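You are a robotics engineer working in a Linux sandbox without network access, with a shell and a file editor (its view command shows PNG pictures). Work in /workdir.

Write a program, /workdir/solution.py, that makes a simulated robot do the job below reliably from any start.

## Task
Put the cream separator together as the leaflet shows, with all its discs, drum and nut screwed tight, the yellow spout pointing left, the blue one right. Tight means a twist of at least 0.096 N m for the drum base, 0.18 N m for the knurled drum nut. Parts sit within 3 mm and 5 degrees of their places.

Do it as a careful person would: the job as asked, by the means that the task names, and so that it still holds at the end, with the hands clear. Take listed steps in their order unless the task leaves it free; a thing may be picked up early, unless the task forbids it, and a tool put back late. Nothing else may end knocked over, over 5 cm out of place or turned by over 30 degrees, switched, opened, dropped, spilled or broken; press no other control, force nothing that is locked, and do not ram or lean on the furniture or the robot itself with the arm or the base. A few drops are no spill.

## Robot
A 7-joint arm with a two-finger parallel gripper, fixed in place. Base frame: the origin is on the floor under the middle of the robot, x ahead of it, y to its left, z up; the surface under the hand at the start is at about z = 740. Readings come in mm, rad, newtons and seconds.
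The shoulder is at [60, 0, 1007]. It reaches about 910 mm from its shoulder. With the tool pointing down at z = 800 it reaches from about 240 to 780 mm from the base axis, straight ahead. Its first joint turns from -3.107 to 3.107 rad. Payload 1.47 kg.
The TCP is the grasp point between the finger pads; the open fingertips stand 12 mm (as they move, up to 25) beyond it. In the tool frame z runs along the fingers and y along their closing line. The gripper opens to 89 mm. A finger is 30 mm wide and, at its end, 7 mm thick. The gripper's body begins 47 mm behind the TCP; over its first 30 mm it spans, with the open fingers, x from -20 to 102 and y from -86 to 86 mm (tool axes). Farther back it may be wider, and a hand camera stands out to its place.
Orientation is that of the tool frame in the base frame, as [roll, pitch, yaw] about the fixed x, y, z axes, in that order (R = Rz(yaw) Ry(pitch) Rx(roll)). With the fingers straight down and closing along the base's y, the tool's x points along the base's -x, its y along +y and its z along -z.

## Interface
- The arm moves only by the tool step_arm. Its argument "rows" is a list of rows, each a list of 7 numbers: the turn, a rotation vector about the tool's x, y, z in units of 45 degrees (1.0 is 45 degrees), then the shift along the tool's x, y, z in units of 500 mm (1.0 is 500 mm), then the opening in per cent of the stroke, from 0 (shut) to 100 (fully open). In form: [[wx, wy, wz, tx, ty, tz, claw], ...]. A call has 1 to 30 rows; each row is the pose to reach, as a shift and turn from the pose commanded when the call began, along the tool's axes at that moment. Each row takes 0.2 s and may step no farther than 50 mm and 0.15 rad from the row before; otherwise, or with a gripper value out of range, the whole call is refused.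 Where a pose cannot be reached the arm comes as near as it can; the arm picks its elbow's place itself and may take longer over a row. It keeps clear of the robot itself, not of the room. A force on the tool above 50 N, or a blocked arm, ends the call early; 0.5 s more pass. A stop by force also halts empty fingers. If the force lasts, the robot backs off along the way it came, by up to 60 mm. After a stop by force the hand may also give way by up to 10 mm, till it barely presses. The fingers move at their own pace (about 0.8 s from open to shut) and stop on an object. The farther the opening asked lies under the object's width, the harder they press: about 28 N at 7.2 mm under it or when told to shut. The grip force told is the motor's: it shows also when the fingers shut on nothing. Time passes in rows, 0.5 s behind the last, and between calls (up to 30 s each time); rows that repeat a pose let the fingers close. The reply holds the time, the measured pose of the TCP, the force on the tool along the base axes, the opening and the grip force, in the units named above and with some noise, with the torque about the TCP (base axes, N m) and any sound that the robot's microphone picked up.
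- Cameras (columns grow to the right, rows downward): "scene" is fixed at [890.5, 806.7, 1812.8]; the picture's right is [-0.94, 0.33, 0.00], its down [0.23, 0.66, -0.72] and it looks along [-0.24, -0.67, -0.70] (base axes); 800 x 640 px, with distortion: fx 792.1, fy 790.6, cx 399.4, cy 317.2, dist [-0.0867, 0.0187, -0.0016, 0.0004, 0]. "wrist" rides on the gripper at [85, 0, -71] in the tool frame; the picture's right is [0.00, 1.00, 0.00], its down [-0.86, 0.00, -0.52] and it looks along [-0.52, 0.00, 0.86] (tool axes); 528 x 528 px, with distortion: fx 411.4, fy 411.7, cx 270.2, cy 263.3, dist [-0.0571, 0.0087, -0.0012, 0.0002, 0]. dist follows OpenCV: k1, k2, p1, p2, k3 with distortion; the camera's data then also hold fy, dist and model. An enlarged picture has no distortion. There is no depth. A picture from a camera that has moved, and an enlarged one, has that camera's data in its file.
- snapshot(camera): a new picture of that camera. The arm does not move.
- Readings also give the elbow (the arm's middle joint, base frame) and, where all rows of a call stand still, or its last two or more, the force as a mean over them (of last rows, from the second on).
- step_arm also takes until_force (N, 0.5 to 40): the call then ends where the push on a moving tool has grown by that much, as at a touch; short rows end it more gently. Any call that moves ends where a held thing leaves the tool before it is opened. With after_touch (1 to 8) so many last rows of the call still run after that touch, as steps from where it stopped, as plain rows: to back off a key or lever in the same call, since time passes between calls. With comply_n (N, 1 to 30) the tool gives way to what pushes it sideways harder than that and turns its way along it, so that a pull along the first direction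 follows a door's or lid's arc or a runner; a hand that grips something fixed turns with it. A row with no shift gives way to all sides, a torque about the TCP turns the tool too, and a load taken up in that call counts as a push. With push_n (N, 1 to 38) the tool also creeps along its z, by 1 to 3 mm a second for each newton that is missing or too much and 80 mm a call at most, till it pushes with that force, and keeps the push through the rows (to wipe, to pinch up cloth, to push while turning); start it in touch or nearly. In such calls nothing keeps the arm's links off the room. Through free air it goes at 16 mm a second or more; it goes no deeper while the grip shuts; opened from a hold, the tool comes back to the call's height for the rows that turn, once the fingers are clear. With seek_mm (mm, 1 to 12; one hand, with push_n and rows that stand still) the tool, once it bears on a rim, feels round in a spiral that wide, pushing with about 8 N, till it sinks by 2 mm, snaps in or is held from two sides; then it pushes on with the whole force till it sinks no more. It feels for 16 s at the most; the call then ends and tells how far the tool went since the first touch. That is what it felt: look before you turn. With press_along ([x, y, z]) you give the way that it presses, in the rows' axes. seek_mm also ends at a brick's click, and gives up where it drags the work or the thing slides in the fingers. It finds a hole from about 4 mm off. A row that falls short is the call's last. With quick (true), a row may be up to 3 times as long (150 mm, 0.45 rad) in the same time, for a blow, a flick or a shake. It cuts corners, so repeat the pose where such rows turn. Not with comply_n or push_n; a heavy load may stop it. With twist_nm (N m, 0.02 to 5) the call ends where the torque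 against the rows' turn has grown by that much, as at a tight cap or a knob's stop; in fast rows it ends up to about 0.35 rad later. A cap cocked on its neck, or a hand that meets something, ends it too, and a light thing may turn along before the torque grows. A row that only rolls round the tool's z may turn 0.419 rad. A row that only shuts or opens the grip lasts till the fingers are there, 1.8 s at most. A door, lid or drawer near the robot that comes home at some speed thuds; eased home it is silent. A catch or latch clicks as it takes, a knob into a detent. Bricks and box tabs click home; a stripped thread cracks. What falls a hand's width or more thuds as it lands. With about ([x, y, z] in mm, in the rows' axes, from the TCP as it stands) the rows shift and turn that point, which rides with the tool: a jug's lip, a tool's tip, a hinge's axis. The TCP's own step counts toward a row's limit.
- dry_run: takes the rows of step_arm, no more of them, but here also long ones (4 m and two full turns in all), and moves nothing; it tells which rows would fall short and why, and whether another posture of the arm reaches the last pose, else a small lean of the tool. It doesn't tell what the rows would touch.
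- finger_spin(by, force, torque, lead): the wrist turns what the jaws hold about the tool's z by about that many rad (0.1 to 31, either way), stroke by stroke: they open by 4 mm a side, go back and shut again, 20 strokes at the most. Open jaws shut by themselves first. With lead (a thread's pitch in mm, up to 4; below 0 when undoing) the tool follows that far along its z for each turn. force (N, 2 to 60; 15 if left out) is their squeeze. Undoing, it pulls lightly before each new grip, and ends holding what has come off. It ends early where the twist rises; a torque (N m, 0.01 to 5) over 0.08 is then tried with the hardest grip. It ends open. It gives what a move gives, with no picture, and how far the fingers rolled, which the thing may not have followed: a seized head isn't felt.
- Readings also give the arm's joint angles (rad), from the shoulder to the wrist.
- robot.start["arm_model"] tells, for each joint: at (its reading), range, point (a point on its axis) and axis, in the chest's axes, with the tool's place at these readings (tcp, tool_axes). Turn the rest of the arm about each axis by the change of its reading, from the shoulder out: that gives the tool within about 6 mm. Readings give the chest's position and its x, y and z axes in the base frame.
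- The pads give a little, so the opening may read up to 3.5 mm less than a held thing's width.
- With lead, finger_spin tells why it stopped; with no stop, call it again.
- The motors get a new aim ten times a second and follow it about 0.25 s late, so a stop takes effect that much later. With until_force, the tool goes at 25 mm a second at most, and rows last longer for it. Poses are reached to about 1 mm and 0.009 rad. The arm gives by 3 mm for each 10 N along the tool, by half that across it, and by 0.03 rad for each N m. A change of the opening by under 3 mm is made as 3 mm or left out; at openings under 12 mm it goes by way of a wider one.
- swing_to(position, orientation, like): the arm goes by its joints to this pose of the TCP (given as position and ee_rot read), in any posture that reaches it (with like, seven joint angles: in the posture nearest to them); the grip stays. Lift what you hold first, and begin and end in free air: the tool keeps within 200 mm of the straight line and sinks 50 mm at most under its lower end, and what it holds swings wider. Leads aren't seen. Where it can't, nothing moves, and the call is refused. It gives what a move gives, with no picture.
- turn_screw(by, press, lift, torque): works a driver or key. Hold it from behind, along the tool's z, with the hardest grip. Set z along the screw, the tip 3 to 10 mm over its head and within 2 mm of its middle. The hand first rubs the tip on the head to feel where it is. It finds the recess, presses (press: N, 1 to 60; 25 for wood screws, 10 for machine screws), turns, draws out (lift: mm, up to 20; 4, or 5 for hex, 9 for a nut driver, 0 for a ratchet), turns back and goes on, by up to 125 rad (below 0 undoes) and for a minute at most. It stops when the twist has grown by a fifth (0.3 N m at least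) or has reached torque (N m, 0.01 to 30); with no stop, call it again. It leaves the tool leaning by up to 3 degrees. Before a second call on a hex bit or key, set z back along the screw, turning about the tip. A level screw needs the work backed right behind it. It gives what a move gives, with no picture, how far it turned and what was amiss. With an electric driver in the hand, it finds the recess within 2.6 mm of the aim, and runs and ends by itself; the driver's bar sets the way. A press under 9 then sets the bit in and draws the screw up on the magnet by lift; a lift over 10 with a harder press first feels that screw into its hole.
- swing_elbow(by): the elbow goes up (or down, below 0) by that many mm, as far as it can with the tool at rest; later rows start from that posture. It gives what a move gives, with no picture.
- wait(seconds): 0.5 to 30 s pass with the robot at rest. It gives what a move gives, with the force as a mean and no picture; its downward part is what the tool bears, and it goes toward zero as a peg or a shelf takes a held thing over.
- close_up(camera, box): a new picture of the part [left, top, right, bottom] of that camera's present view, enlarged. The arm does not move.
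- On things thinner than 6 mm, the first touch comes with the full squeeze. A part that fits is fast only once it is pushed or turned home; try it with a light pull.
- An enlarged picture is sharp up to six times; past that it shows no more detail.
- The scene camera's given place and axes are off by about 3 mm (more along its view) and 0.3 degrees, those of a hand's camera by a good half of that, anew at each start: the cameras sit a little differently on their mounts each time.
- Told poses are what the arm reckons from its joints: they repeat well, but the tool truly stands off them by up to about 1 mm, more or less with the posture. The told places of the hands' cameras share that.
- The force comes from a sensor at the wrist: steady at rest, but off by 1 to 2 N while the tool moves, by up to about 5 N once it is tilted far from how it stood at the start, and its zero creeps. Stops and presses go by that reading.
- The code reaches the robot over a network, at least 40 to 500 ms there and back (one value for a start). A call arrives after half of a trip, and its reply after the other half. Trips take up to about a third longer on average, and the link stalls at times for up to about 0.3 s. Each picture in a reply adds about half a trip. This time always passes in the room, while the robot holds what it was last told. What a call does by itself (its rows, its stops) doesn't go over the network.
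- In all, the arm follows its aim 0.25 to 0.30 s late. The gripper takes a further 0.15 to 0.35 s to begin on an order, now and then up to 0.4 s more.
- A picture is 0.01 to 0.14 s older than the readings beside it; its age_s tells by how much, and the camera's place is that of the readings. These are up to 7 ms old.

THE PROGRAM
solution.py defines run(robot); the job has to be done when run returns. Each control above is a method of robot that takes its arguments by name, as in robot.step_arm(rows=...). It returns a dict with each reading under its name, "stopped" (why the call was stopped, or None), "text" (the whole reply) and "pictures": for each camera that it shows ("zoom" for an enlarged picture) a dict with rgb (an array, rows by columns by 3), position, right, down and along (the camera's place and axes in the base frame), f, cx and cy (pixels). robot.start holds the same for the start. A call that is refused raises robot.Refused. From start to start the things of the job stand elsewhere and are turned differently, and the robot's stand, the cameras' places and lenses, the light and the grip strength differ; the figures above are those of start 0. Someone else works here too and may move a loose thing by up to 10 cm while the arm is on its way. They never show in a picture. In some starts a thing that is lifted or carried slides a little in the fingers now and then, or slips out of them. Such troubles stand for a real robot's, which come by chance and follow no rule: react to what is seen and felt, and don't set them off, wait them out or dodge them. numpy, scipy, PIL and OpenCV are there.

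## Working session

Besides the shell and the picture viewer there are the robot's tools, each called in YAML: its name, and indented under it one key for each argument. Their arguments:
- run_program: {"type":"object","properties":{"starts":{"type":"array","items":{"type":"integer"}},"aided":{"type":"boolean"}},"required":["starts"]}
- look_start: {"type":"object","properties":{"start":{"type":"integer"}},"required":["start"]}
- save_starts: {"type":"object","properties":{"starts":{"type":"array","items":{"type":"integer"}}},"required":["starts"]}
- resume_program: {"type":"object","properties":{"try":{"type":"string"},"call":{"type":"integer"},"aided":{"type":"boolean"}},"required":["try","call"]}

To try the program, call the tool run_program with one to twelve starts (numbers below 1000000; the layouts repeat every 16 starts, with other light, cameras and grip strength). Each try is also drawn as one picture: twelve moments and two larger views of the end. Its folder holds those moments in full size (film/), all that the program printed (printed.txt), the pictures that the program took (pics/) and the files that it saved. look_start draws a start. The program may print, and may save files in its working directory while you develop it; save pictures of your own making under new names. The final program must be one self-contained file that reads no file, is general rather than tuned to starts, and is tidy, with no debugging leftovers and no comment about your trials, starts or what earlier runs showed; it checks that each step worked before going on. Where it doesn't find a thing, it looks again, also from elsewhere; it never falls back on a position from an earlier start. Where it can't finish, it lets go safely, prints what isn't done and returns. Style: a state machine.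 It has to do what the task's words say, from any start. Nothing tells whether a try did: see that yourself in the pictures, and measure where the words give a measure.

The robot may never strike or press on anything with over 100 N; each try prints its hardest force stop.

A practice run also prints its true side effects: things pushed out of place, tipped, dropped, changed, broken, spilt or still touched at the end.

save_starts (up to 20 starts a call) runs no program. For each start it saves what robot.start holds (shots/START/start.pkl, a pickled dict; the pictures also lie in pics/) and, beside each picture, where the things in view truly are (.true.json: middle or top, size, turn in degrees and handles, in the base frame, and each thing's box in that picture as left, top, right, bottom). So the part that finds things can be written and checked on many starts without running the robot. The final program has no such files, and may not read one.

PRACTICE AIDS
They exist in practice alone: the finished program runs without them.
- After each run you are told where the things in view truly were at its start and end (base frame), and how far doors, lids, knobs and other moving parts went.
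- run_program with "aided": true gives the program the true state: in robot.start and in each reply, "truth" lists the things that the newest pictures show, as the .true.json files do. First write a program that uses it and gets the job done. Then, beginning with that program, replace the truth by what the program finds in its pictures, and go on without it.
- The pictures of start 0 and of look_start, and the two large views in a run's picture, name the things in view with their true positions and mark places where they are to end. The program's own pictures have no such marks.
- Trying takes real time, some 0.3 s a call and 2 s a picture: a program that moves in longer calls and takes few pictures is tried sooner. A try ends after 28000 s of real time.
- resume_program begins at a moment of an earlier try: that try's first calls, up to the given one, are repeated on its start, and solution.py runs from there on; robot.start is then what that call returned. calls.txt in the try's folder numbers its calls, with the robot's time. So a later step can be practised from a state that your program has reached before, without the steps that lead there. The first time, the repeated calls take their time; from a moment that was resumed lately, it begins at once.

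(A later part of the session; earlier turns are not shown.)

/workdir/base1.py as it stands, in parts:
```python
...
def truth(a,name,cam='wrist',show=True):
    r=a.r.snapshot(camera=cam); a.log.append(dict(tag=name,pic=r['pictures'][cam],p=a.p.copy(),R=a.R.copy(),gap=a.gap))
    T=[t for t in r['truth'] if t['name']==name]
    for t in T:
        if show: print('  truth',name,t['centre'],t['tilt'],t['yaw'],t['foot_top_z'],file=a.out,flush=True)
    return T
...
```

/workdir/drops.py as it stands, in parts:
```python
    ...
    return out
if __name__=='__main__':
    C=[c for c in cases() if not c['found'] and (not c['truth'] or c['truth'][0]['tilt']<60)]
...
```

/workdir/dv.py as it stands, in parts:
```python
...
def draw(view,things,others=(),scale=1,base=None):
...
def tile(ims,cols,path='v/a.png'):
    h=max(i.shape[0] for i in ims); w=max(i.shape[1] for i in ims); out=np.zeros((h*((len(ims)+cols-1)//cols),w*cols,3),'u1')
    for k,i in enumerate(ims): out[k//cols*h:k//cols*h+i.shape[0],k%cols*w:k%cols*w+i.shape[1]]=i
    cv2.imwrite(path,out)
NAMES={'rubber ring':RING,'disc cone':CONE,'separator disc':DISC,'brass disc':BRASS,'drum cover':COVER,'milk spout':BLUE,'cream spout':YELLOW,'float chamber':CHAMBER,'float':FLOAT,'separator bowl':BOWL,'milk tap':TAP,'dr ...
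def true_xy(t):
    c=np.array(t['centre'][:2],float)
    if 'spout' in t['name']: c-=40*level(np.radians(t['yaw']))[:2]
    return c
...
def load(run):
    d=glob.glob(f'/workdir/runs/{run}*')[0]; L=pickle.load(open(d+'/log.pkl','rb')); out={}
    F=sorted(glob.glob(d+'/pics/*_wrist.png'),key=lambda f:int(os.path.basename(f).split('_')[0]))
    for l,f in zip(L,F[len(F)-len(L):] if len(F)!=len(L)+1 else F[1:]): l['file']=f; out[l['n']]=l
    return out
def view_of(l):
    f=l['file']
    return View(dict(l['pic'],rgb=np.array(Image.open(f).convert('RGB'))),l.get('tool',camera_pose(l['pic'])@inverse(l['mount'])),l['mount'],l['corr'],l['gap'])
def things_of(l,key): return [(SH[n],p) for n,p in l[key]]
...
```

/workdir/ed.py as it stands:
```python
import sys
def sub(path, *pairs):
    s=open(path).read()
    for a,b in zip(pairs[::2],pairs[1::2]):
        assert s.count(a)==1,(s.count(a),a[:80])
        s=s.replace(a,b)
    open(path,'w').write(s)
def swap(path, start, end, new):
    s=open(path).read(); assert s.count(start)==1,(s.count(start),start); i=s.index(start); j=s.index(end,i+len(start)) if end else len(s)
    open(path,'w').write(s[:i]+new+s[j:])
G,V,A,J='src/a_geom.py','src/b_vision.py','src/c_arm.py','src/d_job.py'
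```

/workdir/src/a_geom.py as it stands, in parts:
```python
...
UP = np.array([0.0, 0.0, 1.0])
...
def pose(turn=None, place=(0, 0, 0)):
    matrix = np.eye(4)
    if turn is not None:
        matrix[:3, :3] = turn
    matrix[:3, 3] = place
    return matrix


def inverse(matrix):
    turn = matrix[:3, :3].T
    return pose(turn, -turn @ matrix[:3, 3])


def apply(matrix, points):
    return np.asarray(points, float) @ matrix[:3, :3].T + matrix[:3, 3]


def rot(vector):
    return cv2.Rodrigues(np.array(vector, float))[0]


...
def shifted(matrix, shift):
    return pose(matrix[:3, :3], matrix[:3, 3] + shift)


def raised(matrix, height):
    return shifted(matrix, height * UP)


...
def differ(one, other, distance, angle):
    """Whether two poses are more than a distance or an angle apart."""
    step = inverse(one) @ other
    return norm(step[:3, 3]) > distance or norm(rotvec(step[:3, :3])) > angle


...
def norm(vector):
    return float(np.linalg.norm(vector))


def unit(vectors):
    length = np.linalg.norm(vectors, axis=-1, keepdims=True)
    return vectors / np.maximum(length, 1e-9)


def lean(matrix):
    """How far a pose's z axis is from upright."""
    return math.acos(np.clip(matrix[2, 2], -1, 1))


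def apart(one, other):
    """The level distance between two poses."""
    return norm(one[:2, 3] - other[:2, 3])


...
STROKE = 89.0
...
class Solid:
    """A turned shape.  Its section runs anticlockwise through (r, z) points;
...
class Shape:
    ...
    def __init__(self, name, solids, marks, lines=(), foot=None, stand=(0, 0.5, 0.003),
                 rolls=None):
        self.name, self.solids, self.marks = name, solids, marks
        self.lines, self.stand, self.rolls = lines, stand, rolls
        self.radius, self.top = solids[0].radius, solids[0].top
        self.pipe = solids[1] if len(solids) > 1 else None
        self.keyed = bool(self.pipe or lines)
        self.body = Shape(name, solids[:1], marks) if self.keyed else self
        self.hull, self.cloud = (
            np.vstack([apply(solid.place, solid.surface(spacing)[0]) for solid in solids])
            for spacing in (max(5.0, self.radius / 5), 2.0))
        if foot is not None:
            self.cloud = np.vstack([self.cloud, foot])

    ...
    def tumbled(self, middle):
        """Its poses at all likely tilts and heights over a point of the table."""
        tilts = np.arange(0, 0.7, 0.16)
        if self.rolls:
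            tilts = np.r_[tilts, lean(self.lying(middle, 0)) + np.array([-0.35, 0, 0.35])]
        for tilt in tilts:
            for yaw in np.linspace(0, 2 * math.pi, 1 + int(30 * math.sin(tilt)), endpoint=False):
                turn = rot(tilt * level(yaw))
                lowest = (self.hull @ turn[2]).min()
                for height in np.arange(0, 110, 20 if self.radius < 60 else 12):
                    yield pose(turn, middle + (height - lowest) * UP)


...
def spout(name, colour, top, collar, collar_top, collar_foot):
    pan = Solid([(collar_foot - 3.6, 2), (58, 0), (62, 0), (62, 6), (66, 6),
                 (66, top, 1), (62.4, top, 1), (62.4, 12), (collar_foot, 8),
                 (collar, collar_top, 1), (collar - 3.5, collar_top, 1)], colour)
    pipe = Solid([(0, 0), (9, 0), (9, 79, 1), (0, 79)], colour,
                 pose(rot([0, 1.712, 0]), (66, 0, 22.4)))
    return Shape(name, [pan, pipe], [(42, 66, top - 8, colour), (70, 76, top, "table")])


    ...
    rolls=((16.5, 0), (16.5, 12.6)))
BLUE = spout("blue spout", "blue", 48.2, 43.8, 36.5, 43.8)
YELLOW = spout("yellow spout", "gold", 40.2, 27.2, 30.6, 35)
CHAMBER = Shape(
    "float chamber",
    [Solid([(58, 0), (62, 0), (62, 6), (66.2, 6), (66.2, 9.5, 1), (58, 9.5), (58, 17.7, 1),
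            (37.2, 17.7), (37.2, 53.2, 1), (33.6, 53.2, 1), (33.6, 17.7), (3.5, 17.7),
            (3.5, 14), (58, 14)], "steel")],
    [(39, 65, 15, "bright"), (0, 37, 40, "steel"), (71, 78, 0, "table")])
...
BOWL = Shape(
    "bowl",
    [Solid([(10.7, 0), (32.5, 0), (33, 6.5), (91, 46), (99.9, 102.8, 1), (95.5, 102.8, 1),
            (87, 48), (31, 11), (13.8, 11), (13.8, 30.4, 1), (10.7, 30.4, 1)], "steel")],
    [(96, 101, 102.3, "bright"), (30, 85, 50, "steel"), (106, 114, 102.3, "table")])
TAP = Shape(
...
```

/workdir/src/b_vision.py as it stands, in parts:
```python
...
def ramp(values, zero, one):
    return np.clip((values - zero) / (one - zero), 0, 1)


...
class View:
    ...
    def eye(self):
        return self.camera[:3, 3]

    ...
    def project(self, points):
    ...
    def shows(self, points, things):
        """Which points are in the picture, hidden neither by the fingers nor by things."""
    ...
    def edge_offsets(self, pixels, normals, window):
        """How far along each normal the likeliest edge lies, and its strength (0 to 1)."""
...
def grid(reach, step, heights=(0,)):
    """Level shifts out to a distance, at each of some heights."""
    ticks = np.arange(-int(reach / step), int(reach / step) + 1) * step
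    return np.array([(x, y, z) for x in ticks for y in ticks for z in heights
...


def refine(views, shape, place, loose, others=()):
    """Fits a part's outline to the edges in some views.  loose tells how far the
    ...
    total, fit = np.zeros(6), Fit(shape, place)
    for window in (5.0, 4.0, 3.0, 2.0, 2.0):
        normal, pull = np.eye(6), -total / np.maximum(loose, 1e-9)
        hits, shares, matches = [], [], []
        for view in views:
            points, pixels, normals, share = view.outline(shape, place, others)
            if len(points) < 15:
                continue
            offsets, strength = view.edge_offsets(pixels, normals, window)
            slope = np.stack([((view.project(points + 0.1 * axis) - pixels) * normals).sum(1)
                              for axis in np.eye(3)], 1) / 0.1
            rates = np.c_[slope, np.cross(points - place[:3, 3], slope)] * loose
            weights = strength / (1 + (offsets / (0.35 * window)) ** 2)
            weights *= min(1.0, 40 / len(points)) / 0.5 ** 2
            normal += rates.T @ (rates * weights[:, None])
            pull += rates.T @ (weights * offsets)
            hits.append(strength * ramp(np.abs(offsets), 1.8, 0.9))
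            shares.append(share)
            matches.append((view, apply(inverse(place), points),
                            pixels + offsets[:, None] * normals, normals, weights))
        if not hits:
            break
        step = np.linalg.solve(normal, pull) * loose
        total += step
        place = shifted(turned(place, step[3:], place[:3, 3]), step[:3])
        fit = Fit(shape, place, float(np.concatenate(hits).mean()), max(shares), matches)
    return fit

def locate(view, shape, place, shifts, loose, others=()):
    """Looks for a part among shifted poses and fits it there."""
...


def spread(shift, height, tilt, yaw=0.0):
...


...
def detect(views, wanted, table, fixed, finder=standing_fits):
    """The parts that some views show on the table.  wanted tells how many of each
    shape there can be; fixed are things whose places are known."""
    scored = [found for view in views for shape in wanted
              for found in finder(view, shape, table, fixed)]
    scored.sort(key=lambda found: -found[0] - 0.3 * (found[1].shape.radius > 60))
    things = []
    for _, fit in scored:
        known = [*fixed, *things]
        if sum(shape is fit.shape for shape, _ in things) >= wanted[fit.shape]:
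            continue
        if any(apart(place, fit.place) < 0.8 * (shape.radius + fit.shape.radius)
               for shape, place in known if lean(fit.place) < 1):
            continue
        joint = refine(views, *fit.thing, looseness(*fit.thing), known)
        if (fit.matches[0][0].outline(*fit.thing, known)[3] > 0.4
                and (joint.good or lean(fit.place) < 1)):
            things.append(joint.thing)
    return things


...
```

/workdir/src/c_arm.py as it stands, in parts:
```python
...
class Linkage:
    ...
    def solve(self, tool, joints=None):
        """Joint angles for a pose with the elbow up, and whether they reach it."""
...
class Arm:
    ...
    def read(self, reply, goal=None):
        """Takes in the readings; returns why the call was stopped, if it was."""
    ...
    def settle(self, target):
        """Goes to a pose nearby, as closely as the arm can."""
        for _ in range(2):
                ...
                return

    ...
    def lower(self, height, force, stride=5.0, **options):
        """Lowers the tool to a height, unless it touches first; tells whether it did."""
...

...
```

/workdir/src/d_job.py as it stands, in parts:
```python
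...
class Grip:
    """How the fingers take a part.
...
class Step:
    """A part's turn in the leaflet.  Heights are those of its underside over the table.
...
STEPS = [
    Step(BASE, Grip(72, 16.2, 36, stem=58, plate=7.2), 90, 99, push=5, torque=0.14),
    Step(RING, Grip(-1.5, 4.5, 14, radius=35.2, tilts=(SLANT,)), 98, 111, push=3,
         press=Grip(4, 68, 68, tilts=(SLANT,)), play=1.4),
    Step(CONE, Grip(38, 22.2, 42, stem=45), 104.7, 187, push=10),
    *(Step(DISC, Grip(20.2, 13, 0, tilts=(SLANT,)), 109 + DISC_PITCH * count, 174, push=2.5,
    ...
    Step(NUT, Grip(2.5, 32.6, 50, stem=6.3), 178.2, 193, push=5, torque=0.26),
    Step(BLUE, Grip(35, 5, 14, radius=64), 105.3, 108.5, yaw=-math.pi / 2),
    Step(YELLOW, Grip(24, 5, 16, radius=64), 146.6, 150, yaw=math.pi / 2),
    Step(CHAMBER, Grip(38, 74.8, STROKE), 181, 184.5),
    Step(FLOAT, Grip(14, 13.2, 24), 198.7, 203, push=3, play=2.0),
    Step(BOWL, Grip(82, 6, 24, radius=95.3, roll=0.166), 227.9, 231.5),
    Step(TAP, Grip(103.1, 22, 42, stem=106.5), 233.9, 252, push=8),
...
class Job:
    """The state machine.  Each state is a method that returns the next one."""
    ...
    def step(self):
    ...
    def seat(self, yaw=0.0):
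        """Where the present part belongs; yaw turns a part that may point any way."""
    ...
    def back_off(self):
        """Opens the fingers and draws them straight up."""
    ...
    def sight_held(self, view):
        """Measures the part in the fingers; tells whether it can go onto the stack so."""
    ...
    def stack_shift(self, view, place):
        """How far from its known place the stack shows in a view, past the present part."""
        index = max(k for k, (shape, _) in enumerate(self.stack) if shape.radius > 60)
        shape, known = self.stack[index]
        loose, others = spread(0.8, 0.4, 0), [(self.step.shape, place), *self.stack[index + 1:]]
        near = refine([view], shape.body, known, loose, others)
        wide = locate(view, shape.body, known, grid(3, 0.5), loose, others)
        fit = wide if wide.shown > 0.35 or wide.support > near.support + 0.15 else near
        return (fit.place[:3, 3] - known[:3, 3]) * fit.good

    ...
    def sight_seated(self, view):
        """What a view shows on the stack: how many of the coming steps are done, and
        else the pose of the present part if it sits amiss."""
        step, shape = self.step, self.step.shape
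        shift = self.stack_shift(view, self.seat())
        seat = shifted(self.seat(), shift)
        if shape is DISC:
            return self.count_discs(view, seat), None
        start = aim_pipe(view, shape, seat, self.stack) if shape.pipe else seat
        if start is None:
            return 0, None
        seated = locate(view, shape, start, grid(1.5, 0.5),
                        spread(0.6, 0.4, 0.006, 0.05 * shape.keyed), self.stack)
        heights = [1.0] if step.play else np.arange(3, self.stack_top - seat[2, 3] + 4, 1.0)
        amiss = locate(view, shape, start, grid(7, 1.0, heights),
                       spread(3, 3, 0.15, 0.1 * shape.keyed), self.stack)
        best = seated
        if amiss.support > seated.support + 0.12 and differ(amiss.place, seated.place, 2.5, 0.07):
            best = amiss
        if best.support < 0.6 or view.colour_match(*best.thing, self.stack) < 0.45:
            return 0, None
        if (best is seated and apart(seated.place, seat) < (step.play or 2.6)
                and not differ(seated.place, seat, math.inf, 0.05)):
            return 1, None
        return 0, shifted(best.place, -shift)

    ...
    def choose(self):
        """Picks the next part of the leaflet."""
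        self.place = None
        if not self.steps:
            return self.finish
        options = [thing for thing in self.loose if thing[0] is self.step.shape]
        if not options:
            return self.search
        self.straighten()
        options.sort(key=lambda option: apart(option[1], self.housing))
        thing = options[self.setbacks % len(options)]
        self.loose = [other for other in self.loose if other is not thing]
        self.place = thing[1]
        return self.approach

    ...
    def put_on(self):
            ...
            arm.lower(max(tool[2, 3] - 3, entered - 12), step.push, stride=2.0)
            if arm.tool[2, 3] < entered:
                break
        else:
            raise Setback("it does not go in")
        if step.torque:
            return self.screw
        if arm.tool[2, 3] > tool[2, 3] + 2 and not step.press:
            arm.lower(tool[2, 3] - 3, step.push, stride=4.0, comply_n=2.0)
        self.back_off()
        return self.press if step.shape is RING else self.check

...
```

View /workdir/v/a.png

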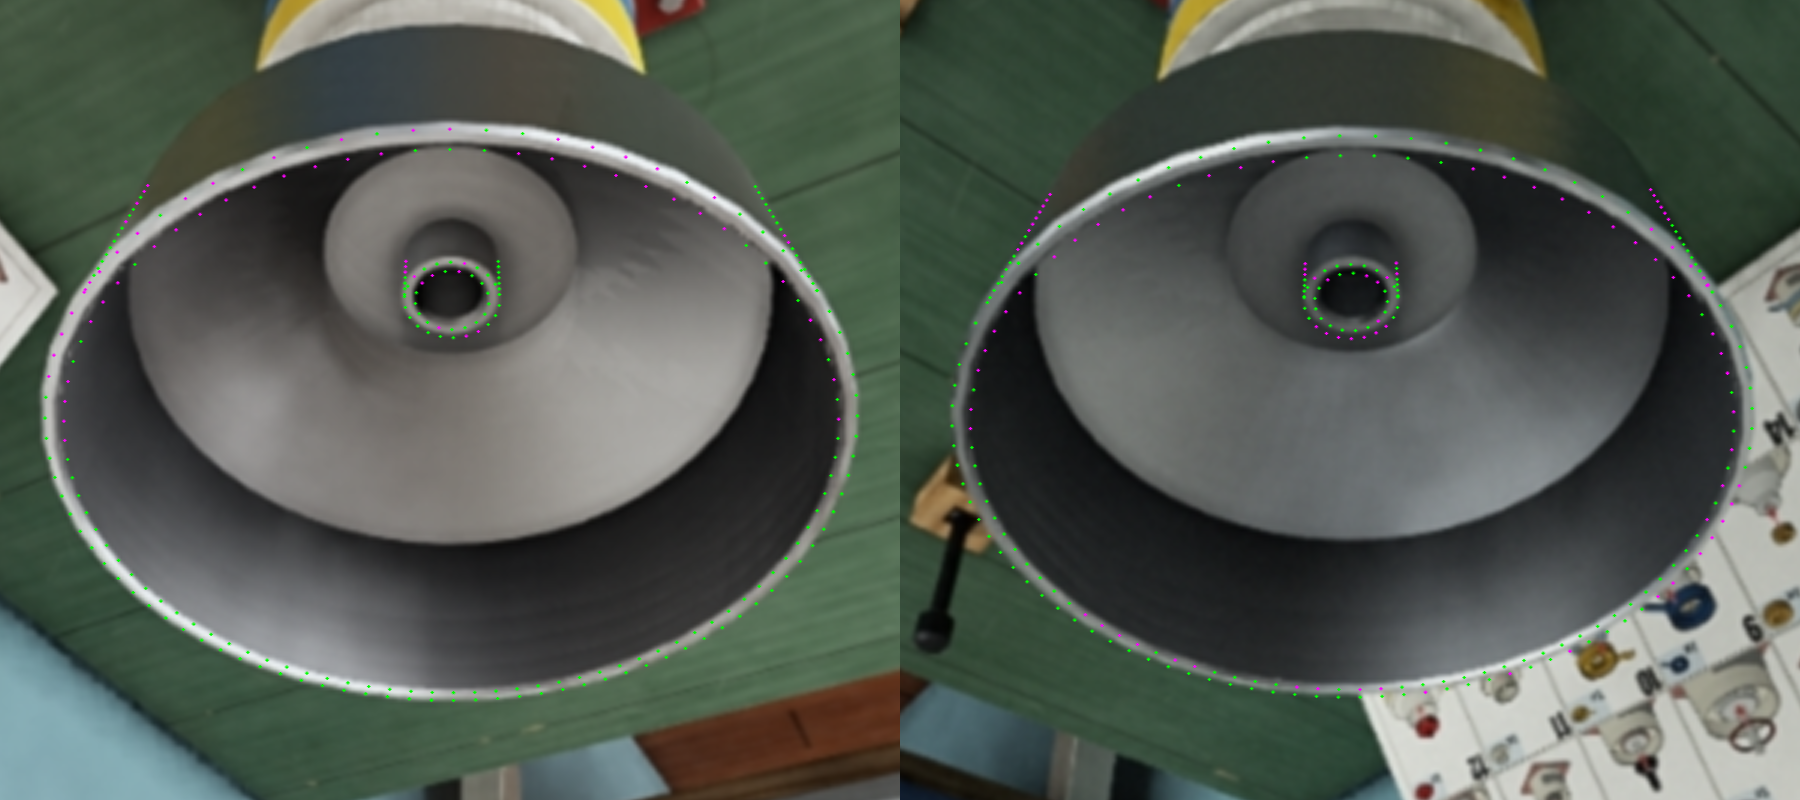

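```bash
cd /workdir && cat > t49.py <<'E'
# bundle with true xy
exec(open('dv.py').read())
RUNS=sorted(os.path.basename(d) for d in glob.glob('runs/031_*')); LS=[load(r) for r in RUNS]
TN={v.name:k for k,v in NAMES.items()}
def bundle(shape,C):
    C=np.array(C,float); obs=[]
    for L in LS:
        for l in L.values():
            if l['step']>18 or STEPS[l['step']].shape is not shape or l['state'] not in('approach','take','check'): continue
            v=view_of(l); H=l['stack'][0][1]; st=things_of(l,'stack')
            t=[x for x in l['truth'] if x['name']==TN[shape.name]]
            if not t or t[0]['tilt']: continue
            t=t[0]; xy=true_xy(t)
            z=H[2,3]+(STEPS[l['step']].seat if l['state']=='check' else 0)
            if abs(t['foot_top_z'][0]-z)>2.5: continue
            pl=pose(rot(np.radians(t['yaw'])*UP),[*xy,z]); oth=st+things_of(l,'loose')
            obs.append([v,pl,oth,pl[:3,3].copy(),l['state']])
    n=len(C); D=np.zeros((n,2)); S=np.array([.7,.7,.5])
    for it in range(7):
        N=2*n+3*len(obs); A=np.zeros((N,N)); b=np.zeros(N); cnt=np.zeros(n); tot=np.zeros(n)
        A[range(2*n),range(2*n)]=1/1.5**2; b[:2*n]=-D.ravel()/1.5**2
        for k,(v,pl,oth,p0,_) in enumerate(obs):
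            o=2*n+3*k
            for m in range(3): A[o+m,o+m]=1/S[m]**2; b[o+m]=(p0[m]-pl[m,3])/S[m]**2
            a=np.arange(60)*math.pi/30; out=np.c_[np.cos(a),np.sin(a),0*a]
            for i,(r,z) in enumerate(C+D):
                ok=v.shows(apply(pl,out*C[i,0]+C[i,1]*UP),[(shape,pl),*oth])
                if ok.sum()<4: continue
                O=out[ok]@pl[:3,:3].T; P=apply(pl,out[ok]*r+z*UP); px=v.project(P); al=unit(v.project(P+.2*np.cross(UP,O))-px); nn=al[:,::-1]*[1,-1]
                W=3.0 if it<3 else 2.0
                off,s=v.edge_offsets(px,nn,W); d=lambda X:((v.project(P+.1*X)-px)*nn).sum(1)/.1
                Jm=np.zeros((len(P),N)); Jm[:,2*i]=d(O); Jm[:,2*i+1]=d(UP)
                for m in range(3): Jm[:,o+m]=d(np.eye(3)[m])
                w=s/(1+(off/(.35*W))**2)/.5**2/5; A+=Jm.T@(Jm*w[:,None]); b+=Jm.T@(w*off); cnt[i]+=(s*ramp(abs(off),1.8,.9)).sum(); tot[i]+=len(s)
        x=np.linalg.solve(A,b); D+=x[:2*n].reshape(n,2)
        for k,ob in enumerate(obs): ob[1]=shifted(ob[1],x[2*n+3*k:2*n+3*k+3])
    sd=np.sqrt(np.diag(np.linalg.inv(A)))[:2*n].reshape(n,2)
    print(shape.name,len(obs))
    for s in ('approach','take','check'):
        E=np.array([o[1][:3,3]-o[3] for o in obs if o[4]==s]); print('  ',s,'mean',E.mean(0),'sd',E.std(0))
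    for c,d,s,k,t in zip(C,D,sd,cnt,tot): print('   (%.1f,%.1f) -> %.2f %.2f  sd %.2f %.2f support %.2f n%d'%(*c,*(c+d),*s,k/max(t,1),t))
if __name__=='__main__':
    bundle(BOWL,[*BOWL.solids[0].circles,(87,48),(31,11)])
    for s in (CHAMBER,BLUE,YELLOW): bundle(s,s.solids[0].circles)
E
time python3 t49.py
```

```text
bowl 48
   approach mean [-0.23 -0.02 -0.3 ] sd [0.7  0.44 0.33]
   take mean [-0.21 -0.26  0.01] sd [0.57 0.48 0.64]
   check mean [-0.18  0.1   0.21] sd [0.55 0.5  0.32]
   (99.9,102.8) -> 100.30 102.14  sd 0.06 0.12 support 0.78 n1471
   (95.5,102.8) -> 95.93 101.55  sd 0.06 0.11 support 0.72 n1490
   (13.8,30.4) -> 13.93 28.84  sd 0.02 0.14 support 0.78 n2880
   (10.7,30.4) -> 10.85 28.96  sd 0.02 0.14 support 0.78 n2880
   (87.0,48.0) -> 88.52 48.25  sd 0.06 0.14 support 0.93 n1203
   (31.0,11.0) -> 31.31 7.99  sd 0.10 0.20 support 0.09 n2791
float chamber 48
   approach mean [-0.08  0.12  0.16] sd [0.43 0.72 0.27]
   take mean [-0.33  0.27 -0.27] sd [0.33 0.55 0.27]
   check mean [0.11 0.11 0.36] sd [0.45 0.44 0.2 ]
   (66.2,9.5) -> 66.38 8.80  sd 0.05 0.16 support 0.91 n2178
   (58.0,17.7) -> 58.27 17.09  sd 0.05 0.16 support 0.58 n2089
   (37.2,53.2) -> 37.33 53.05  sd 0.03 0.12 support 0.70 n2880
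   (33.6,53.2) -> 33.70 52.21  sd 0.03 0.12 support 0.82 n2880
blue spout 51
   approach mean [ 0.11 -0.14  0.23] sd [0.53 0.61 0.15]
   take mean [-0.57  0.15 -0.14] sd [0.33 0.53 0.24]
   check mean [-0.19  0.03  0.03] sd [0.46 0.42 0.22]
   (66.0,48.2) -> 66.13 48.04  sd 0.05 0.13 support 0.86 n2056
   (62.4,48.2) -> 62.60 47.29  sd 0.05 0.13 support 0.91 n2002
   (43.8,36.5) -> 43.84 36.09  sd 0.03 0.13 support 0.96 n2224
   (40.3,36.5) -> 40.62 36.01  sd 0.03 0.13 support 0.94 n2315
yellow spout 48
   approach mean [ 0.1  -0.   -0.05] sd [0.51 0.68 0.15]
   take mean [-0.33 -0.02 -0.17] sd [0.44 0.59 0.42]
   check mean [-0.31  0.14  0.38] sd [0.5  0.58 0.25]
   (66.0,40.2) -> 66.22 40.15  sd 0.05 0.13 support 0.88 n1893
   (62.4,40.2) -> 62.62 39.26  sd 0.05 0.13 support 0.89 n1883
   (27.2,30.6) -> 27.43 30.14  sd 0.02 0.14 support 0.91 n2506
   (23.7,30.6) -> 23.70 30.13  sd 0.02 0.14 support 0.94 n2510
real	0m18.810s
user	0m28.967s
sys	0m0.712s
```

```bash
cd /workdir && python3 - <<'E'
__name__='x'
exec(open('t49.py').read())
for c in [(39,8),(40,10),(38,6)]: bundle(BOWL,[(100.3,102.1),(95.9,101.6),(13.9,28.9),(10.85,29),(88.5,48.3),c])
E
```

```text
bowl 48
   approach mean [-0.25 -0.09 -0.04] sd [0.66 0.48 0.27]
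   take mean [-0.42 -0.13 -0.11] sd [0.53 0.49 0.32]
   check mean [0.06 0.   0.23] sd [0.5  0.32 0.24]
   (100.3,102.1) -> 100.47 101.44  sd 0.06 0.12 support 0.85 n1349
   (95.9,101.6) -> 96.30 100.94  sd 0.09 0.13 support 0.87 n692
   (13.9,28.9) -> 13.94 28.23  sd 0.03 0.15 support 0.91 n1571
   (10.8,29.0) -> 10.86 28.42  sd 0.05 0.17 support 0.80 n1345
   (88.5,48.3) -> 88.50 48.30  sd 1.50 1.50 support 0.00 n0
   (39.0,8.0) -> 39.00 8.00  sd 1.50 1.50 support 0.00 n0
bowl 48
   approach mean [-0.25 -0.09 -0.04] sd [0.66 0.48 0.27]
   take mean [-0.42 -0.13 -0.11] sd [0.53 0.49 0.32]
   check mean [0.06 0.   0.23] sd [0.5  0.32 0.24]
   (100.3,102.1) -> 100.47 101.44  sd 0.06 0.12 support 0.85 n1349
   (95.9,101.6) -> 96.30 100.94  sd 0.09 0.13 support 0.87 n692
   (13.9,28.9) -> 13.94 28.23  sd 0.03 0.15 support 0.91 n1571
   (10.8,29.0) -> 10.86 28.42  sd 0.05 0.17 support 0.80 n1345
   (88.5,48.3) -> 88.50 48.30  sd 1.50 1.50 support 0.00 n0
   (40.0,10.0) -> 40.00 10.00  sd 1.50 1.50 support 0.00 n0
bowl 48
   approach mean [-0.25 -0.09 -0.04] sd [0.66 0.48 0.27]
   take mean [-0.42 -0.13 -0.11] sd [0.53 0.49 0.32]
   check mean [0.06 0.   0.23] sd [0.5  0.32 0.24]
   (100.3,102.1) -> 100.47 101.44  sd 0.06 0.12 support 0.85 n1349
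   (95.9,101.6) -> 96.30 100.94  sd 0.09 0.13 support 0.87 n692
   (13.9,28.9) -> 13.94 28.23  sd 0.03 0.15 support 0.91 n1571
   (10.8,29.0) -> 10.86 28.42  sd 0.05 0.17 support 0.80 n1345
   (88.5,48.3) -> 88.50 48.30  sd 1.50 1.50 support 0.00 n0
   (38.0,6.0) -> 38.00 6.00  sd 1.50 1.50 support 0.00 n0
```

```bash
cd /workdir && python3 - <<'E'
__name__='x'
exec(open('t49.py').read())
for c in [(39,8),(36,8)]:
    BOWL.solids[0]=Solid([(10.85, 0), (32.5, 0), (33, 4), (c[0]+2,4),(92, 46), (100.3, 102.1, 1), (95.9, 101.6, 1),
            (88.5, 48.3,1), (*c,1), (13.9, 8), (13.9, 28.9, 1), (10.85, 28.9, 1)], "steel")
    bundle(BOWL,BOWL.solids[0].circles)
E
```

```text
bowl 48
   approach mean [-0.2   0.05 -0.02] sd [0.75 0.46 0.3 ]
   take mean [-0.31 -0.01 -0.17] sd [0.67 0.4  0.39]
   check mean [ 0.14 -0.    0.34] sd [0.53 0.37 0.33]
   (100.3,102.1) -> 100.59 101.38  sd 0.06 0.11 support 0.84 n1474
   (95.9,101.6) -> 96.20 100.87  sd 0.06 0.11 support 0.81 n1504
   (88.5,48.3) -> 88.71 47.49  sd 0.06 0.14 support 0.99 n1185
   (39.0,8.0) -> 37.86 9.99  sd 0.03 0.15 support 0.84 n2834
   (13.9,28.9) -> 13.98 28.03  sd 0.02 0.14 support 0.94 n2880
   (10.8,28.9) -> 10.90 28.13  sd 0.02 0.14 support 0.91 n2880
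bowl 48
   approach mean [-0.21  0.05 -0.01] sd [0.75 0.46 0.3 ]
   take mean [-0.31 -0.01 -0.18] sd [0.67 0.4  0.38]
   check mean [ 0.14 -0.    0.35] sd [0.53 0.37 0.33]
   (100.3,102.1) -> 100.58 101.34  sd 0.06 0.11 support 0.84 n1475
   (95.9,101.6) -> 96.20 100.86  sd 0.06 0.11 support 0.81 n1506
   (88.5,48.3) -> 88.71 47.49  sd 0.06 0.14 support 0.99 n1184
   (36.0,8.0) -> 37.85 9.99  sd 0.03 0.15 support 0.84 n2880
   (13.9,28.9) -> 13.98 28.03  sd 0.02 0.14 support 0.94 n2880
   (10.8,28.9) -> 10.90 28.13  sd 0.02 0.14 support 0.91 n2880
```

```bash
cd /workdir && cp -r src src_031 && python3 - <<'E'
from ed import *
sub(G,'''    [Solid([(10.7, 0), (32.5, 0), (33, 6.5), (91, 46), (99.9, 102.8, 1), (95.5, 102.8, 1),
            (87, 48), (31, 11), (13.8, 11), (13.8, 30.4, 1), (10.7, 30.4, 1)], "steel")],
    [(96, 101, 102.3, "bright"), (30, 85, 50, "steel"), (106, 114, 102.3, "table")])''',
'''    [Solid([(10.9, 0), (32.5, 0), (33, 6), (40, 6), (92.5, 45), (100.6, 101.4, 1),
            (96.2, 100.9, 1), (88.7, 47.5, 1), (37.9, 10, 1), (14, 10), (14, 28.1, 1),
            (10.9, 28.1, 1)], "steel")],
    [(96, 101, 101.4, "bright"), (30, 85, 50, "steel"), (106, 114, 101.4, "table")])''',
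'''    [Solid([(58, 0), (62, 0), (62, 6), (66.2, 6), (66.2, 9.5, 1), (58, 9.5), (58, 17.7, 1),
            (37.2, 17.7), (37.2, 53.2, 1), (33.6, 53.2, 1), (33.6, 17.7), (3.5, 17.7),
            (3.5, 14), (58, 14)], "steel")],''',
'''    [Solid([(58, 0), (62, 0), (62, 6), (66.4, 6), (66.4, 8.9, 1), (58.3, 8.9), (58.3, 17.2, 1),
            (37.3, 17.2), (37.3, 53.1, 1), (33.7, 52.3, 1), (33.7, 17.7), (3.5, 17.7),
            (3.5, 14), (58, 14)], "steel")],''',
'''    pan = Solid([(collar_foot - 3.6, 2), (58, 0), (62, 0), (62, 6), (66, 6),
                 (66, top, 1), (62.4, top, 1), (62.4, 12), (collar_foot, 8),''',
'''    pan = Solid([(collar_foot - 3.6, 2), (58, 0), (62, 0), (62, 6), (66.2, 6),
                 (66.2, top, 1), (62.6, top - 0.8, 1), (62.6, 12), (collar_foot, 8),''',
'"blue", 48.2, 43.8, 36.5, 43.8)','"blue", 48.1, 43.9, 36.1, 43.9)',
'"gold", 40.2, 27.2, 30.6, 35)','"gold", 40.1, 27.3, 30.2, 35)')
E
cat > t50.py <<'E'
# errors of in-hand, beneath and seated fits against truth for the big parts
exec(open('t17.py').read())
TN={v.name:k for k,v in NAMES.items()}
out={}
for r in sorted(os.path.basename(d) for a in sys.argv[1:] for d in glob.glob('runs/%s*'%a)):
    L=load(r)
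    for l in L.values():
        if l['step'] not in (13,14,15,17) or l['state'] not in ('put_on','check','weigh_up'): continue
        sh=STEPS[l['step']].shape; t=[x for x in l['truth'] if x['name']==TN[sh.name]]
        if not t: continue
        v=view_of(l); xy=true_xy(t[0]); st=things_of(l,'stack'); H=l['stack'][0][1]
        if l['state']=='check':
            pl=H@pose(rot((STEPS[l['step']].yaw or 0)*UP),STEPS[l['step']].seat*UP)
            f=locate(v,sh,pl,grid(3,.5),spread(0.6,.4,.006,.05*sh.keyed),st)
        else: f=refine([v],sh,v.tool@inverse(l['hold']),spread(1,.7,.015,.03*sh.keyed))
        c=apply(f.place,sh.top/2*UP)
        out.setdefault((sh.name,l['state']),[]).append([*(c[:2]-xy),c[2]-t[0]['centre'][2],f.support,math.degrees(lean(f.place))])
for k,v in out.items(): v=np.array(v); print(k,len(v),'median',np.median(v,0),'sd',v.std(0)[:3], 'min s %.2f'%v[:,3].min())
E
python3 t50.py 031; mv src src_new; cp -r src_031 src; python3 t50.py 031; rm -r src; mv src_new src
```

```text
('blue spout', 'weigh_up') 13 median [-0.47  0.44 -1.45  0.89  0.36] sd [0.62 0.69 0.7 ] min s 0.40
('blue spout', 'put_on') 13 median [-0.07  0.14 -1.41  0.87  0.3 ] sd [0.65 0.91 3.4 ] min s 0.41
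('blue spout', 'check') 15 median [-0.35 -0.06 -0.06  0.92  0.18] sd [0.49 0.42 0.26] min s 0.84
('yellow spout', 'weigh_up') 12 median [-0.33  0.12 -1.54  0.93  0.35] sd [0.53 0.75 0.67] min s 0.45
('yellow spout', 'put_on') 12 median [ 0.48 -0.11 -1.62  0.91  0.17] sd [0.76 0.51 0.61] min s 0.66
('yellow spout', 'check') 12 median [-0.41  0.15 -0.15  0.93  0.16] sd [0.58 0.6  0.3 ] min s 0.92
('float chamber', 'weigh_up') 12 median [-0.04  0.47 -1.35  0.79  0.1 ] sd [0.56 0.62 0.44] min s 0.74
('float chamber', 'put_on') 12 median [-0.34  0.09 -0.97  0.75  0.44] sd [0.43 0.37 1.71] min s 0.37
('float chamber', 'check') 12 median [ 0.04  0.05 -0.34  0.79  0.07] sd [0.47 0.48 0.23] min s 0.72
('bowl', 'weigh_up') 12 median [-0.3  -0.17 -0.56  0.78  0.67] sd [1.52 0.94 0.62] min s 0.29
('bowl', 'put_on') 12 median [-0.23  0.26 -1.15  0.75  0.63] sd [0.73 0.56 0.81] min s 0.64
('bowl', 'check') 12 median [ 0.01 -0.2  -0.54  0.84  0.1 ] sd [0.59 0.55 0.35] min s 0.78
('blue spout', 'weigh_up') 13 median [-0.39  0.23 -1.51  0.87  0.45] sd [0.65 0.8  1.04] min s 0.33
('blue spout', 'put_on') 13 median [-0.02  0.   -1.51  0.86  0.28] sd [0.64 0.86 3.4 ] min s 0.41
('blue spout', 'check') 15 median [-0.01 -0.06  0.07  0.92  0.21] sd [0.52 0.45 0.27] min s 0.84
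('yellow spout', 'weigh_up') 12 median [-0.31 -0.12 -1.52  0.9   0.44] sd [0.54 1.12 0.85] min s 0.38
('yellow spout', 'put_on') 12 median [ 0.42  0.3  -1.61  0.89  0.24] sd [0.7  0.54 0.6 ] min s 0.65
('yellow spout', 'check') 12 median [-0.11  0.14 -0.07  0.93  0.21] sd [0.67 0.52 0.27] min s 0.92
('float chamber', 'weigh_up') 12 median [ 0.12  0.17 -1.26  0.67  0.4 ] sd [0.57 0.61 0.47] min s 0.62
('float chamber', 'put_on') 12 median [-0.01  0.06 -1.06  0.65  0.19] sd [0.44 0.36 1.73] min s 0.38
('float chamber', 'check') 12 median [ 0.39  0.05 -0.24  0.79  0.08] sd [0.57 0.51 0.23] min s 0.73
('bowl', 'weigh_up') 12 median [ 0.17 -0.1  -0.36  0.38  0.65] sd [2.03 1.75 0.78] min s 0.34
('bowl', 'put_on') 12 median [-0.01  0.3  -1.3   0.86  0.3 ] sd [0.77 0.83 0.79] min s 0.78
('bowl', 'check') 12 median [-0.73  0.69  0.08  0.81  0.11] sd [0.66 1.07 0.33] min s 0.73
```

```bash
cd /workdir && rm -f v/a.png && cat > t48.py <<'E'
exec(open('dv.py').read())
ims=[]
for r in ['031_start50','031_start56','031_start48']:
    L=load(r)
    for l in L.values():
        if l['step']==17 and l['state']=='put_on':
            v=view_of(l); t=[x for x in l['truth'] if x['name']=='separator bowl'][0]
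            f=refine([v],BOWL,v.tool@inverse(l['hold']),spread(1,.7,.015)); print(f.support, apply(f.place,50.7*UP)-t['centre'], lean(f.place), t['tilt'])
            f=refine([v],BOWL,f.place,spread(2,2,.03)); print(f.support, apply(f.place,50.7*UP)-t['centre'], lean(f.place), t['tilt'])
            ims.append(draw(v,[f.thing],(),scale=1.2))
tile(ims,3)
E
python3 t48.py
```

```text
0.7718103111112055 [ 0.05 -0.34 -2.15] 0.013738984038859621 0
0.7764708490164226 [-0.05 -0.3  -1.93] 0.007419763764849234 0
0.8717825636295746 [-1.01  0.31 -1.3 ] 0.021923977731108504 1
0.8691553406309814 [-1.03  0.18 -1.47] 0.022732267924542287 1
0.7355892671344183 [0.15 0.78 0.71] 0.015839877262411026 3
0.7618369401844834 [0.53 0.84 0.62] 0.023137241944576347 3
```

View /workdir/v/a.png

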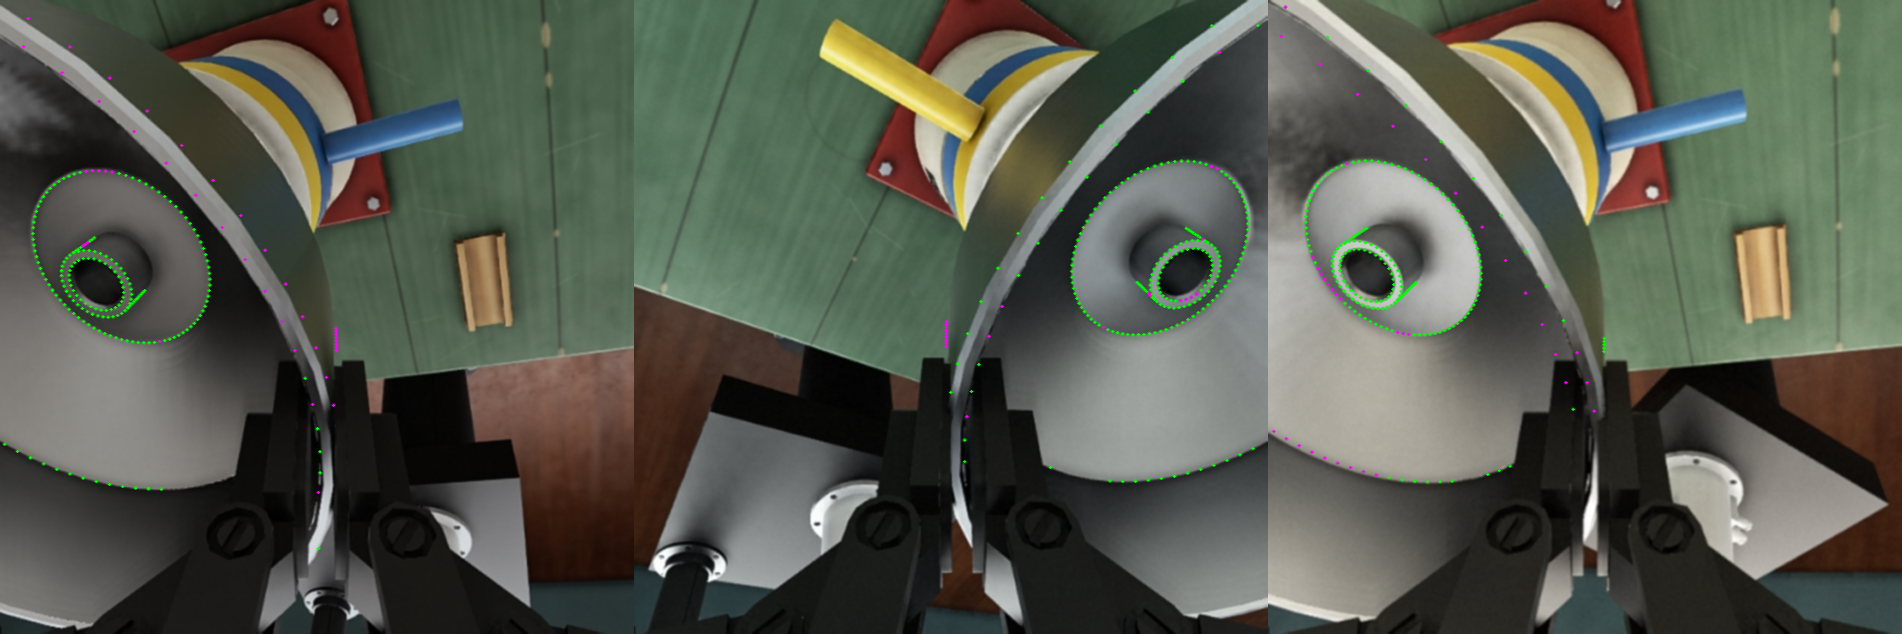

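```bash
cd /workdir && cp src/b_vision.py /tmp/b0.py && cat > t51.py <<'E'
# replay sight_held chains (weigh_up -> put_on) for all parts, errors against truth
exec(open('t17.py').read())
TN={v.name:k for k,v in NAMES.items()}
out={}
for r in sorted(os.path.basename(d) for a in sys.argv[1:] for d in glob.glob('runs/%s*'%a)):
    L=load(r); hold=None
    for l in L.values():
        if l['step']>18 or l['state'] not in ('put_on','weigh_up') or l['step'] in (4,5,6,7,8): continue
        sh=STEPS[l['step']].shape; t=[x for x in l['truth'] if x['name']==TN[sh.name]]
        if not t: continue
        v=view_of(l); j=Job.__new__(Job); j.steps=STEPS[l['step']:]; j.setbacks=0; j.arm=type('A',(),{'gap':l['gap']})
        j.hold=l['hold'] if l['state']=='weigh_up' else hold
        try: j.sight_held(v)
        except Setback: continue
        hold=j.hold; P=v.tool@inverse(hold); c=apply(P,sh.top/2*UP)
        t=min(t,key=lambda x:norm(x['centre']-c)); xy=true_xy(t)
        s=refine([v],sh,P,spread(.01,.01,.0001)).support
        if l['state']=='put_on': out.setdefault(sh.name,[]).append([*(c[:2]-xy),c[2]-t['centre'][2],s,math.degrees(lean(P))-t['tilt']])
for k,v in out.items(): v=np.array(v); print('%-14s'%k,len(v),'mean',np.mean(v,0),'sd',v.std(0)[[0,1,2,4]], 'min s %.2f'%v[:,3].min(),'max %.1f'%np.hypot(v[:,0],v[:,1]).max())
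E
python3 t51.py 031 028; python3 - <<'E'
from ed import *
sub(V,'''            offsets, strength = view.edge_offsets(pixels, normals, window)
''','''            nearness = np.maximum(1, 150 / np.linalg.norm(points - view.eye, axis=1))[:, None]
            offsets, strength = view.edge_offsets(pixels, normals * nearness ** 1.5, window)
            found, normals = pixels + offsets[:, None] * normals * nearness ** 1.5, normals / nearness ** 1.5
''','''pixels + offsets[:, None] * normals, normals, weights''','''found, normals, weights''')
E
echo; python3 t51.py 031 028
```

```text
rubber ring    19 mean [ 0.42  0.15 -0.24  0.81 -0.57] sd [0.48 0.95 0.35 0.48] min s 0.76 max 2.4
disc cone      19 mean [ 0.   -0.09 -0.92  0.95  0.21] sd [0.48 0.36 0.51 0.52] min s 0.72 max 1.4
steel disc     38 mean [ 0.53 -0.5  -0.71  0.81  0.34] sd [0.49 0.63 0.53 0.29] min s 0.52 max 1.9
brass disc     19 mean [ 0.02 -0.21 -0.87  0.93  0.19] sd [0.58 0.43 0.44 0.09] min s 0.84 max 1.3
drum cover     19 mean [ 0.02  0.03 -0.91  0.9   0.15] sd [0.48 0.39 0.33 0.22] min s 0.86 max 1.6
blue spout     20 mean [-0.32  0.23 -1.1   0.86 -0.09] sd [0.45 0.46 1.54 0.41] min s 0.69 max 1.3
yellow spout   19 mean [ 0.16 -0.18 -1.74  0.91 -0.11] sd [0.78 0.45 0.46 0.37] min s 0.87 max 1.3
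float chamber  19 mean [-0.18  0.   -1.16  0.76  0.12] sd [0.37 0.33 0.35 0.37] min s 0.70 max 0.8
float          19 mean [ 0.17 -0.01 -0.96  0.86  0.31] sd [0.59 0.43 0.36 0.25] min s 0.83 max 1.5
bowl           19 mean [-0.18  0.13 -0.69  0.82  0.33] sd [0.66 0.53 0.59 0.6 ] min s 0.74 max 1.5
milk tap       1 mean [-0.99 -0.27 -1.91  0.89  0.3 ] sd [0. 0. 0. 0.] min s 0.89 max 1.0

rubber ring    19 mean [ 0.43  0.15 -0.24  0.82 -0.59] sd [0.48 0.95 0.35 0.47] min s 0.78 max 2.4
disc cone      19 mean [-0.04 -0.1  -1.03  0.97  0.18] sd [0.48 0.37 0.38 0.37] min s 0.90 max 1.3
steel disc     38 mean [ 0.53 -0.5  -0.7   0.82  0.34] sd [0.49 0.63 0.52 0.29] min s 0.55 max 1.9
brass disc     19 mean [-0.01 -0.21 -0.92  0.95  0.19] sd [0.58 0.43 0.44 0.09] min s 0.86 max 1.3
drum cover     19 mean [ 0.01  0.04 -0.94  0.91  0.16] sd [0.48 0.39 0.33 0.21] min s 0.87 max 1.6
blue spout     20 mean [-0.31  0.18 -1.06  0.92 -0.09] sd [0.45 0.46 1.53 0.4 ] min s 0.87 max 1.3
yellow spout   19 mean [ 0.17 -0.08 -1.65  0.94 -0.09] sd [0.76 0.45 0.49 0.37] min s 0.90 max 1.4
float chamber  19 mean [-0.19  0.   -1.18  0.82  0.1 ] sd [0.37 0.33 0.35 0.37] min s 0.77 max 0.8
float          19 mean [ 0.17 -0.01 -0.97  0.9   0.32] sd [0.59 0.43 0.37 0.25] min s 0.88 max 1.5
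bowl           19 mean [-0.19  0.17 -0.8   0.84  0.26] sd [0.68 0.52 0.58 0.61] min s 0.76 max 1.5
milk tap       1 mean [-0.93 -0.27 -1.82  0.91  0.29] sd [0. 0. 0. 0.] min s 0.91 max 1.0
```

```bash
cd /workdir && cp /tmp/b0.py src/b_vision.py && grep -n "radius > 60\|radius < 60" src/*.py && python3 - <<'E'
from ed import *
sub(G,'''        self.keyed = bool(self.pipe or lines)
''','''        self.keyed = bool(self.pipe or lines)
        self.wide = self.radius > 60
''','20 if self.radius < 60 else 12','12 if self.wide else 20')
sub(V,'0.3 * (found[1].shape.radius > 60)','0.3 * found[1].shape.wide')
sub(J,'if shape.radius > 60)','if shape.wide)',
'''        if (best is seated and apart(seated.place, seat) < (step.play or 2.6)
                and not differ(seated.place, seat, math.inf, 0.05)):
''','''        if (best is seated and not differ(seated.place, seat, math.inf, 0.05)
                and apart(seated.place, self.seat() if shape.wide else seat) < (step.play or 2.4)):
''',
'''            arm.lower(tool[2, 3] - 3, step.push, stride=4.0, comply_n=2.0)
        self.back_off()
''','''            arm.lower(tool[2, 3] - 3, step.push + 3, stride=4.0, comply_n=2.0)
        if step.shape.wide:
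            # Their play would add up if each were left centred on the one below.
            arm.settle(raised(seat @ self.hold, arm.tool[2, 3] - tool[2, 3]))
        self.back_off()
''',
'''    Step(BLUE, Grip(35, 5, 14, radius=64), 105.3, 108.5, yaw=-math.pi / 2),
    Step(YELLOW, Grip(24, 5, 16, radius=64), 146.6, 150, yaw=math.pi / 2),
    Step(CHAMBER, Grip(38, 74.8, STROKE), 181, 184.5),
''','''    Step(BLUE, Grip(35, 5, 14, radius=64), 105.3, 108.5, push=4, yaw=-math.pi / 2),
    Step(YELLOW, Grip(24, 5, 16, radius=64), 146.8, 150, push=4, yaw=math.pi / 2),
    Step(CHAMBER, Grip(38, 74.8, STROKE), 181.3, 184.5, push=4),
''','roll=0.166), 227.9, 231.5)','roll=0.166), 228.2, 231.5, push=4)')
E
awk 'length>100' src/*.py; for f in runs/031_*/out.txt; do awk '/^ *[0-9]+ [A-Z_]+ /{s=$2; p=$3} s=="PUT_ON" && /lower/ {a[p]=a[p] " " substr($3,1,1) $5} END{for (k in a) if (k!="steel") print k, a[k]}' $f; done | sort | awk '{k=$1; $1=""; r[k]=r[k] " |" $0} END{for (k in r) print k, r[k]}' | sed 's/  */ /g'
```

```text
src/a_geom.py:285:                for height in np.arange(0, 110, 20 if self.radius < 60 else 12):
src/b_vision.py:390:    scored.sort(key=lambda found: -found[0] - 0.3 * (found[1].shape.radius > 60))
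src/d_job.py:431:        index = max(k for k, (shape, _) in enumerate(self.stack) if shape.radius > 60)
drum | f107.1 T94.2 f123.6 f102.1 T187.8 | f107.1 T94.3 f123.3 f102.9 T187.4 | f107.4 T93.8 f123.3 f102.7 T187.3 | f107.7 T94.2 f123.8 f102.9 T187.1 | f107.8 T94.2 f123.7 f102.3 T187.3 | f107.9 T94.3 f123.6 f103.0 T187.2 | f108.0 T94.1 f123.9 f102.9 T187.0 | f108.0 T94.3 f123.6 f102.8 T187.0 | f108.3 T94.2 f123.3 f102.8 T187.3 | f108.5 T94.3 f123.9 f102.7 T187.4 | f108.7 T94.2 f123.4 f103.1 T187.4 | f108.7 T94.3 f124.0 f103.7 T187.1
yellow | f158.3 f146.1 | f158.3 f146.4 | f158.6 f146.4 | f158.7 f145.7 | f158.7 f145.9 | f158.8 f145.7 | f158.8 f146.1 | f158.8 f146.3 | f158.8 f146.5 | f159.0 f146.2 | f159.1 f146.3 | f159.3 f146.3
rubber | f119.2 T104.6 | f119.4 T107.0 | f119.5 T105.5 | f119.6 T105.3 | f119.7 T104.2 | f119.7 T104.4 | f119.7 T106.6 | f119.9 T105.6 | f119.9 T105.8 | f120.2 T107.6 | f120.4 T105.8 | f120.5 T104.7
disc | f195.3 f174.7 f104.5 | f195.6 f174.6 f104.2 | f195.6 f174.8 f105.2 | f195.7 f175.0 f104.6 | f195.7 f175.1 f104.0 | f195.8 f175.0 f104.7 | f195.9 f174.8 f104.4 | f196.0 f174.4 f104.9 | f196.0 f174.9 T106.5 | f196.0 f174.9 f104.9 | f196.0 f175.2 f104.9 | f196.4 f174.6 f104.7
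bowl | T231.9 f229.9 | f225.7 | f240.0 f229.0 | f240.1 f226.1 | f240.1 f227.8 | f240.4 f225.7 | f240.5 f225.9 | f240.6 f225.9 | f240.7 f226.4 | f240.8 f225.8 | f241.1 f226.0 | f241.8 f225.5
milk | f260.5 f239.8 f233.8 | f260.7 f239.4 f233.8 | f260.9 f240.0 f233.9 | f260.9 f240.3 f233.6 | f261.0 f239.8 f234.0 | f261.0 f239.8 f234.0 | f261.1 f239.8 f233.2 | f261.1 f240.8 f233.4 | f261.7 f240.0 f233.3 | f261.7 f240.1 f233.5 | f261.7 f240.5 f233.1 | f261.8 f240.1 f233.7
float | f192.4 f180.8 f211.9 T198.5 | f192.6 f180.9 f212.1 T198.4 | f193.0 f180.2 f211.8 T198.0 | f193.0 f180.6 f211.7 T198.3 | f193.1 f180.6 f211.5 T198.4 | f193.1 f180.6 f212.1 T198.4 | f193.2 f180.6 f211.4 T198.4 | f193.2 f180.8 f211.7 T198.4 | f193.3 f180.3 f211.9 T198.1 | f193.5 f180.6 f212.0 T198.6 | f193.6 f180.5 f212.0 T198.4 | f194.0 f180.9 f210.9 T199.0
brass | f152.0 T137.8 | f152.0 f138.0 | f152.2 f138.0 | f152.4 f137.6 | f152.4 f138.0 | f152.7 f137.9 | f152.9 f138.0 | f153.0 f138.2 | f153.1 f137.6 | f153.1 f138.1 | f153.3 T137.5 | f153.3 f138.0
blue | f117.0 f104.4 | f117.2 f103.9 | f117.2 f104.2 | f117.3 T106.7 f117.1 f103.9 | f117.3 f104.2 | f117.5 f104.2 | f117.6 f104.0 | f117.6 f104.1 | f117.7 f103.5 | f117.7 f104.0 | f117.8 f104.5 | f118.1 f104.2
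```

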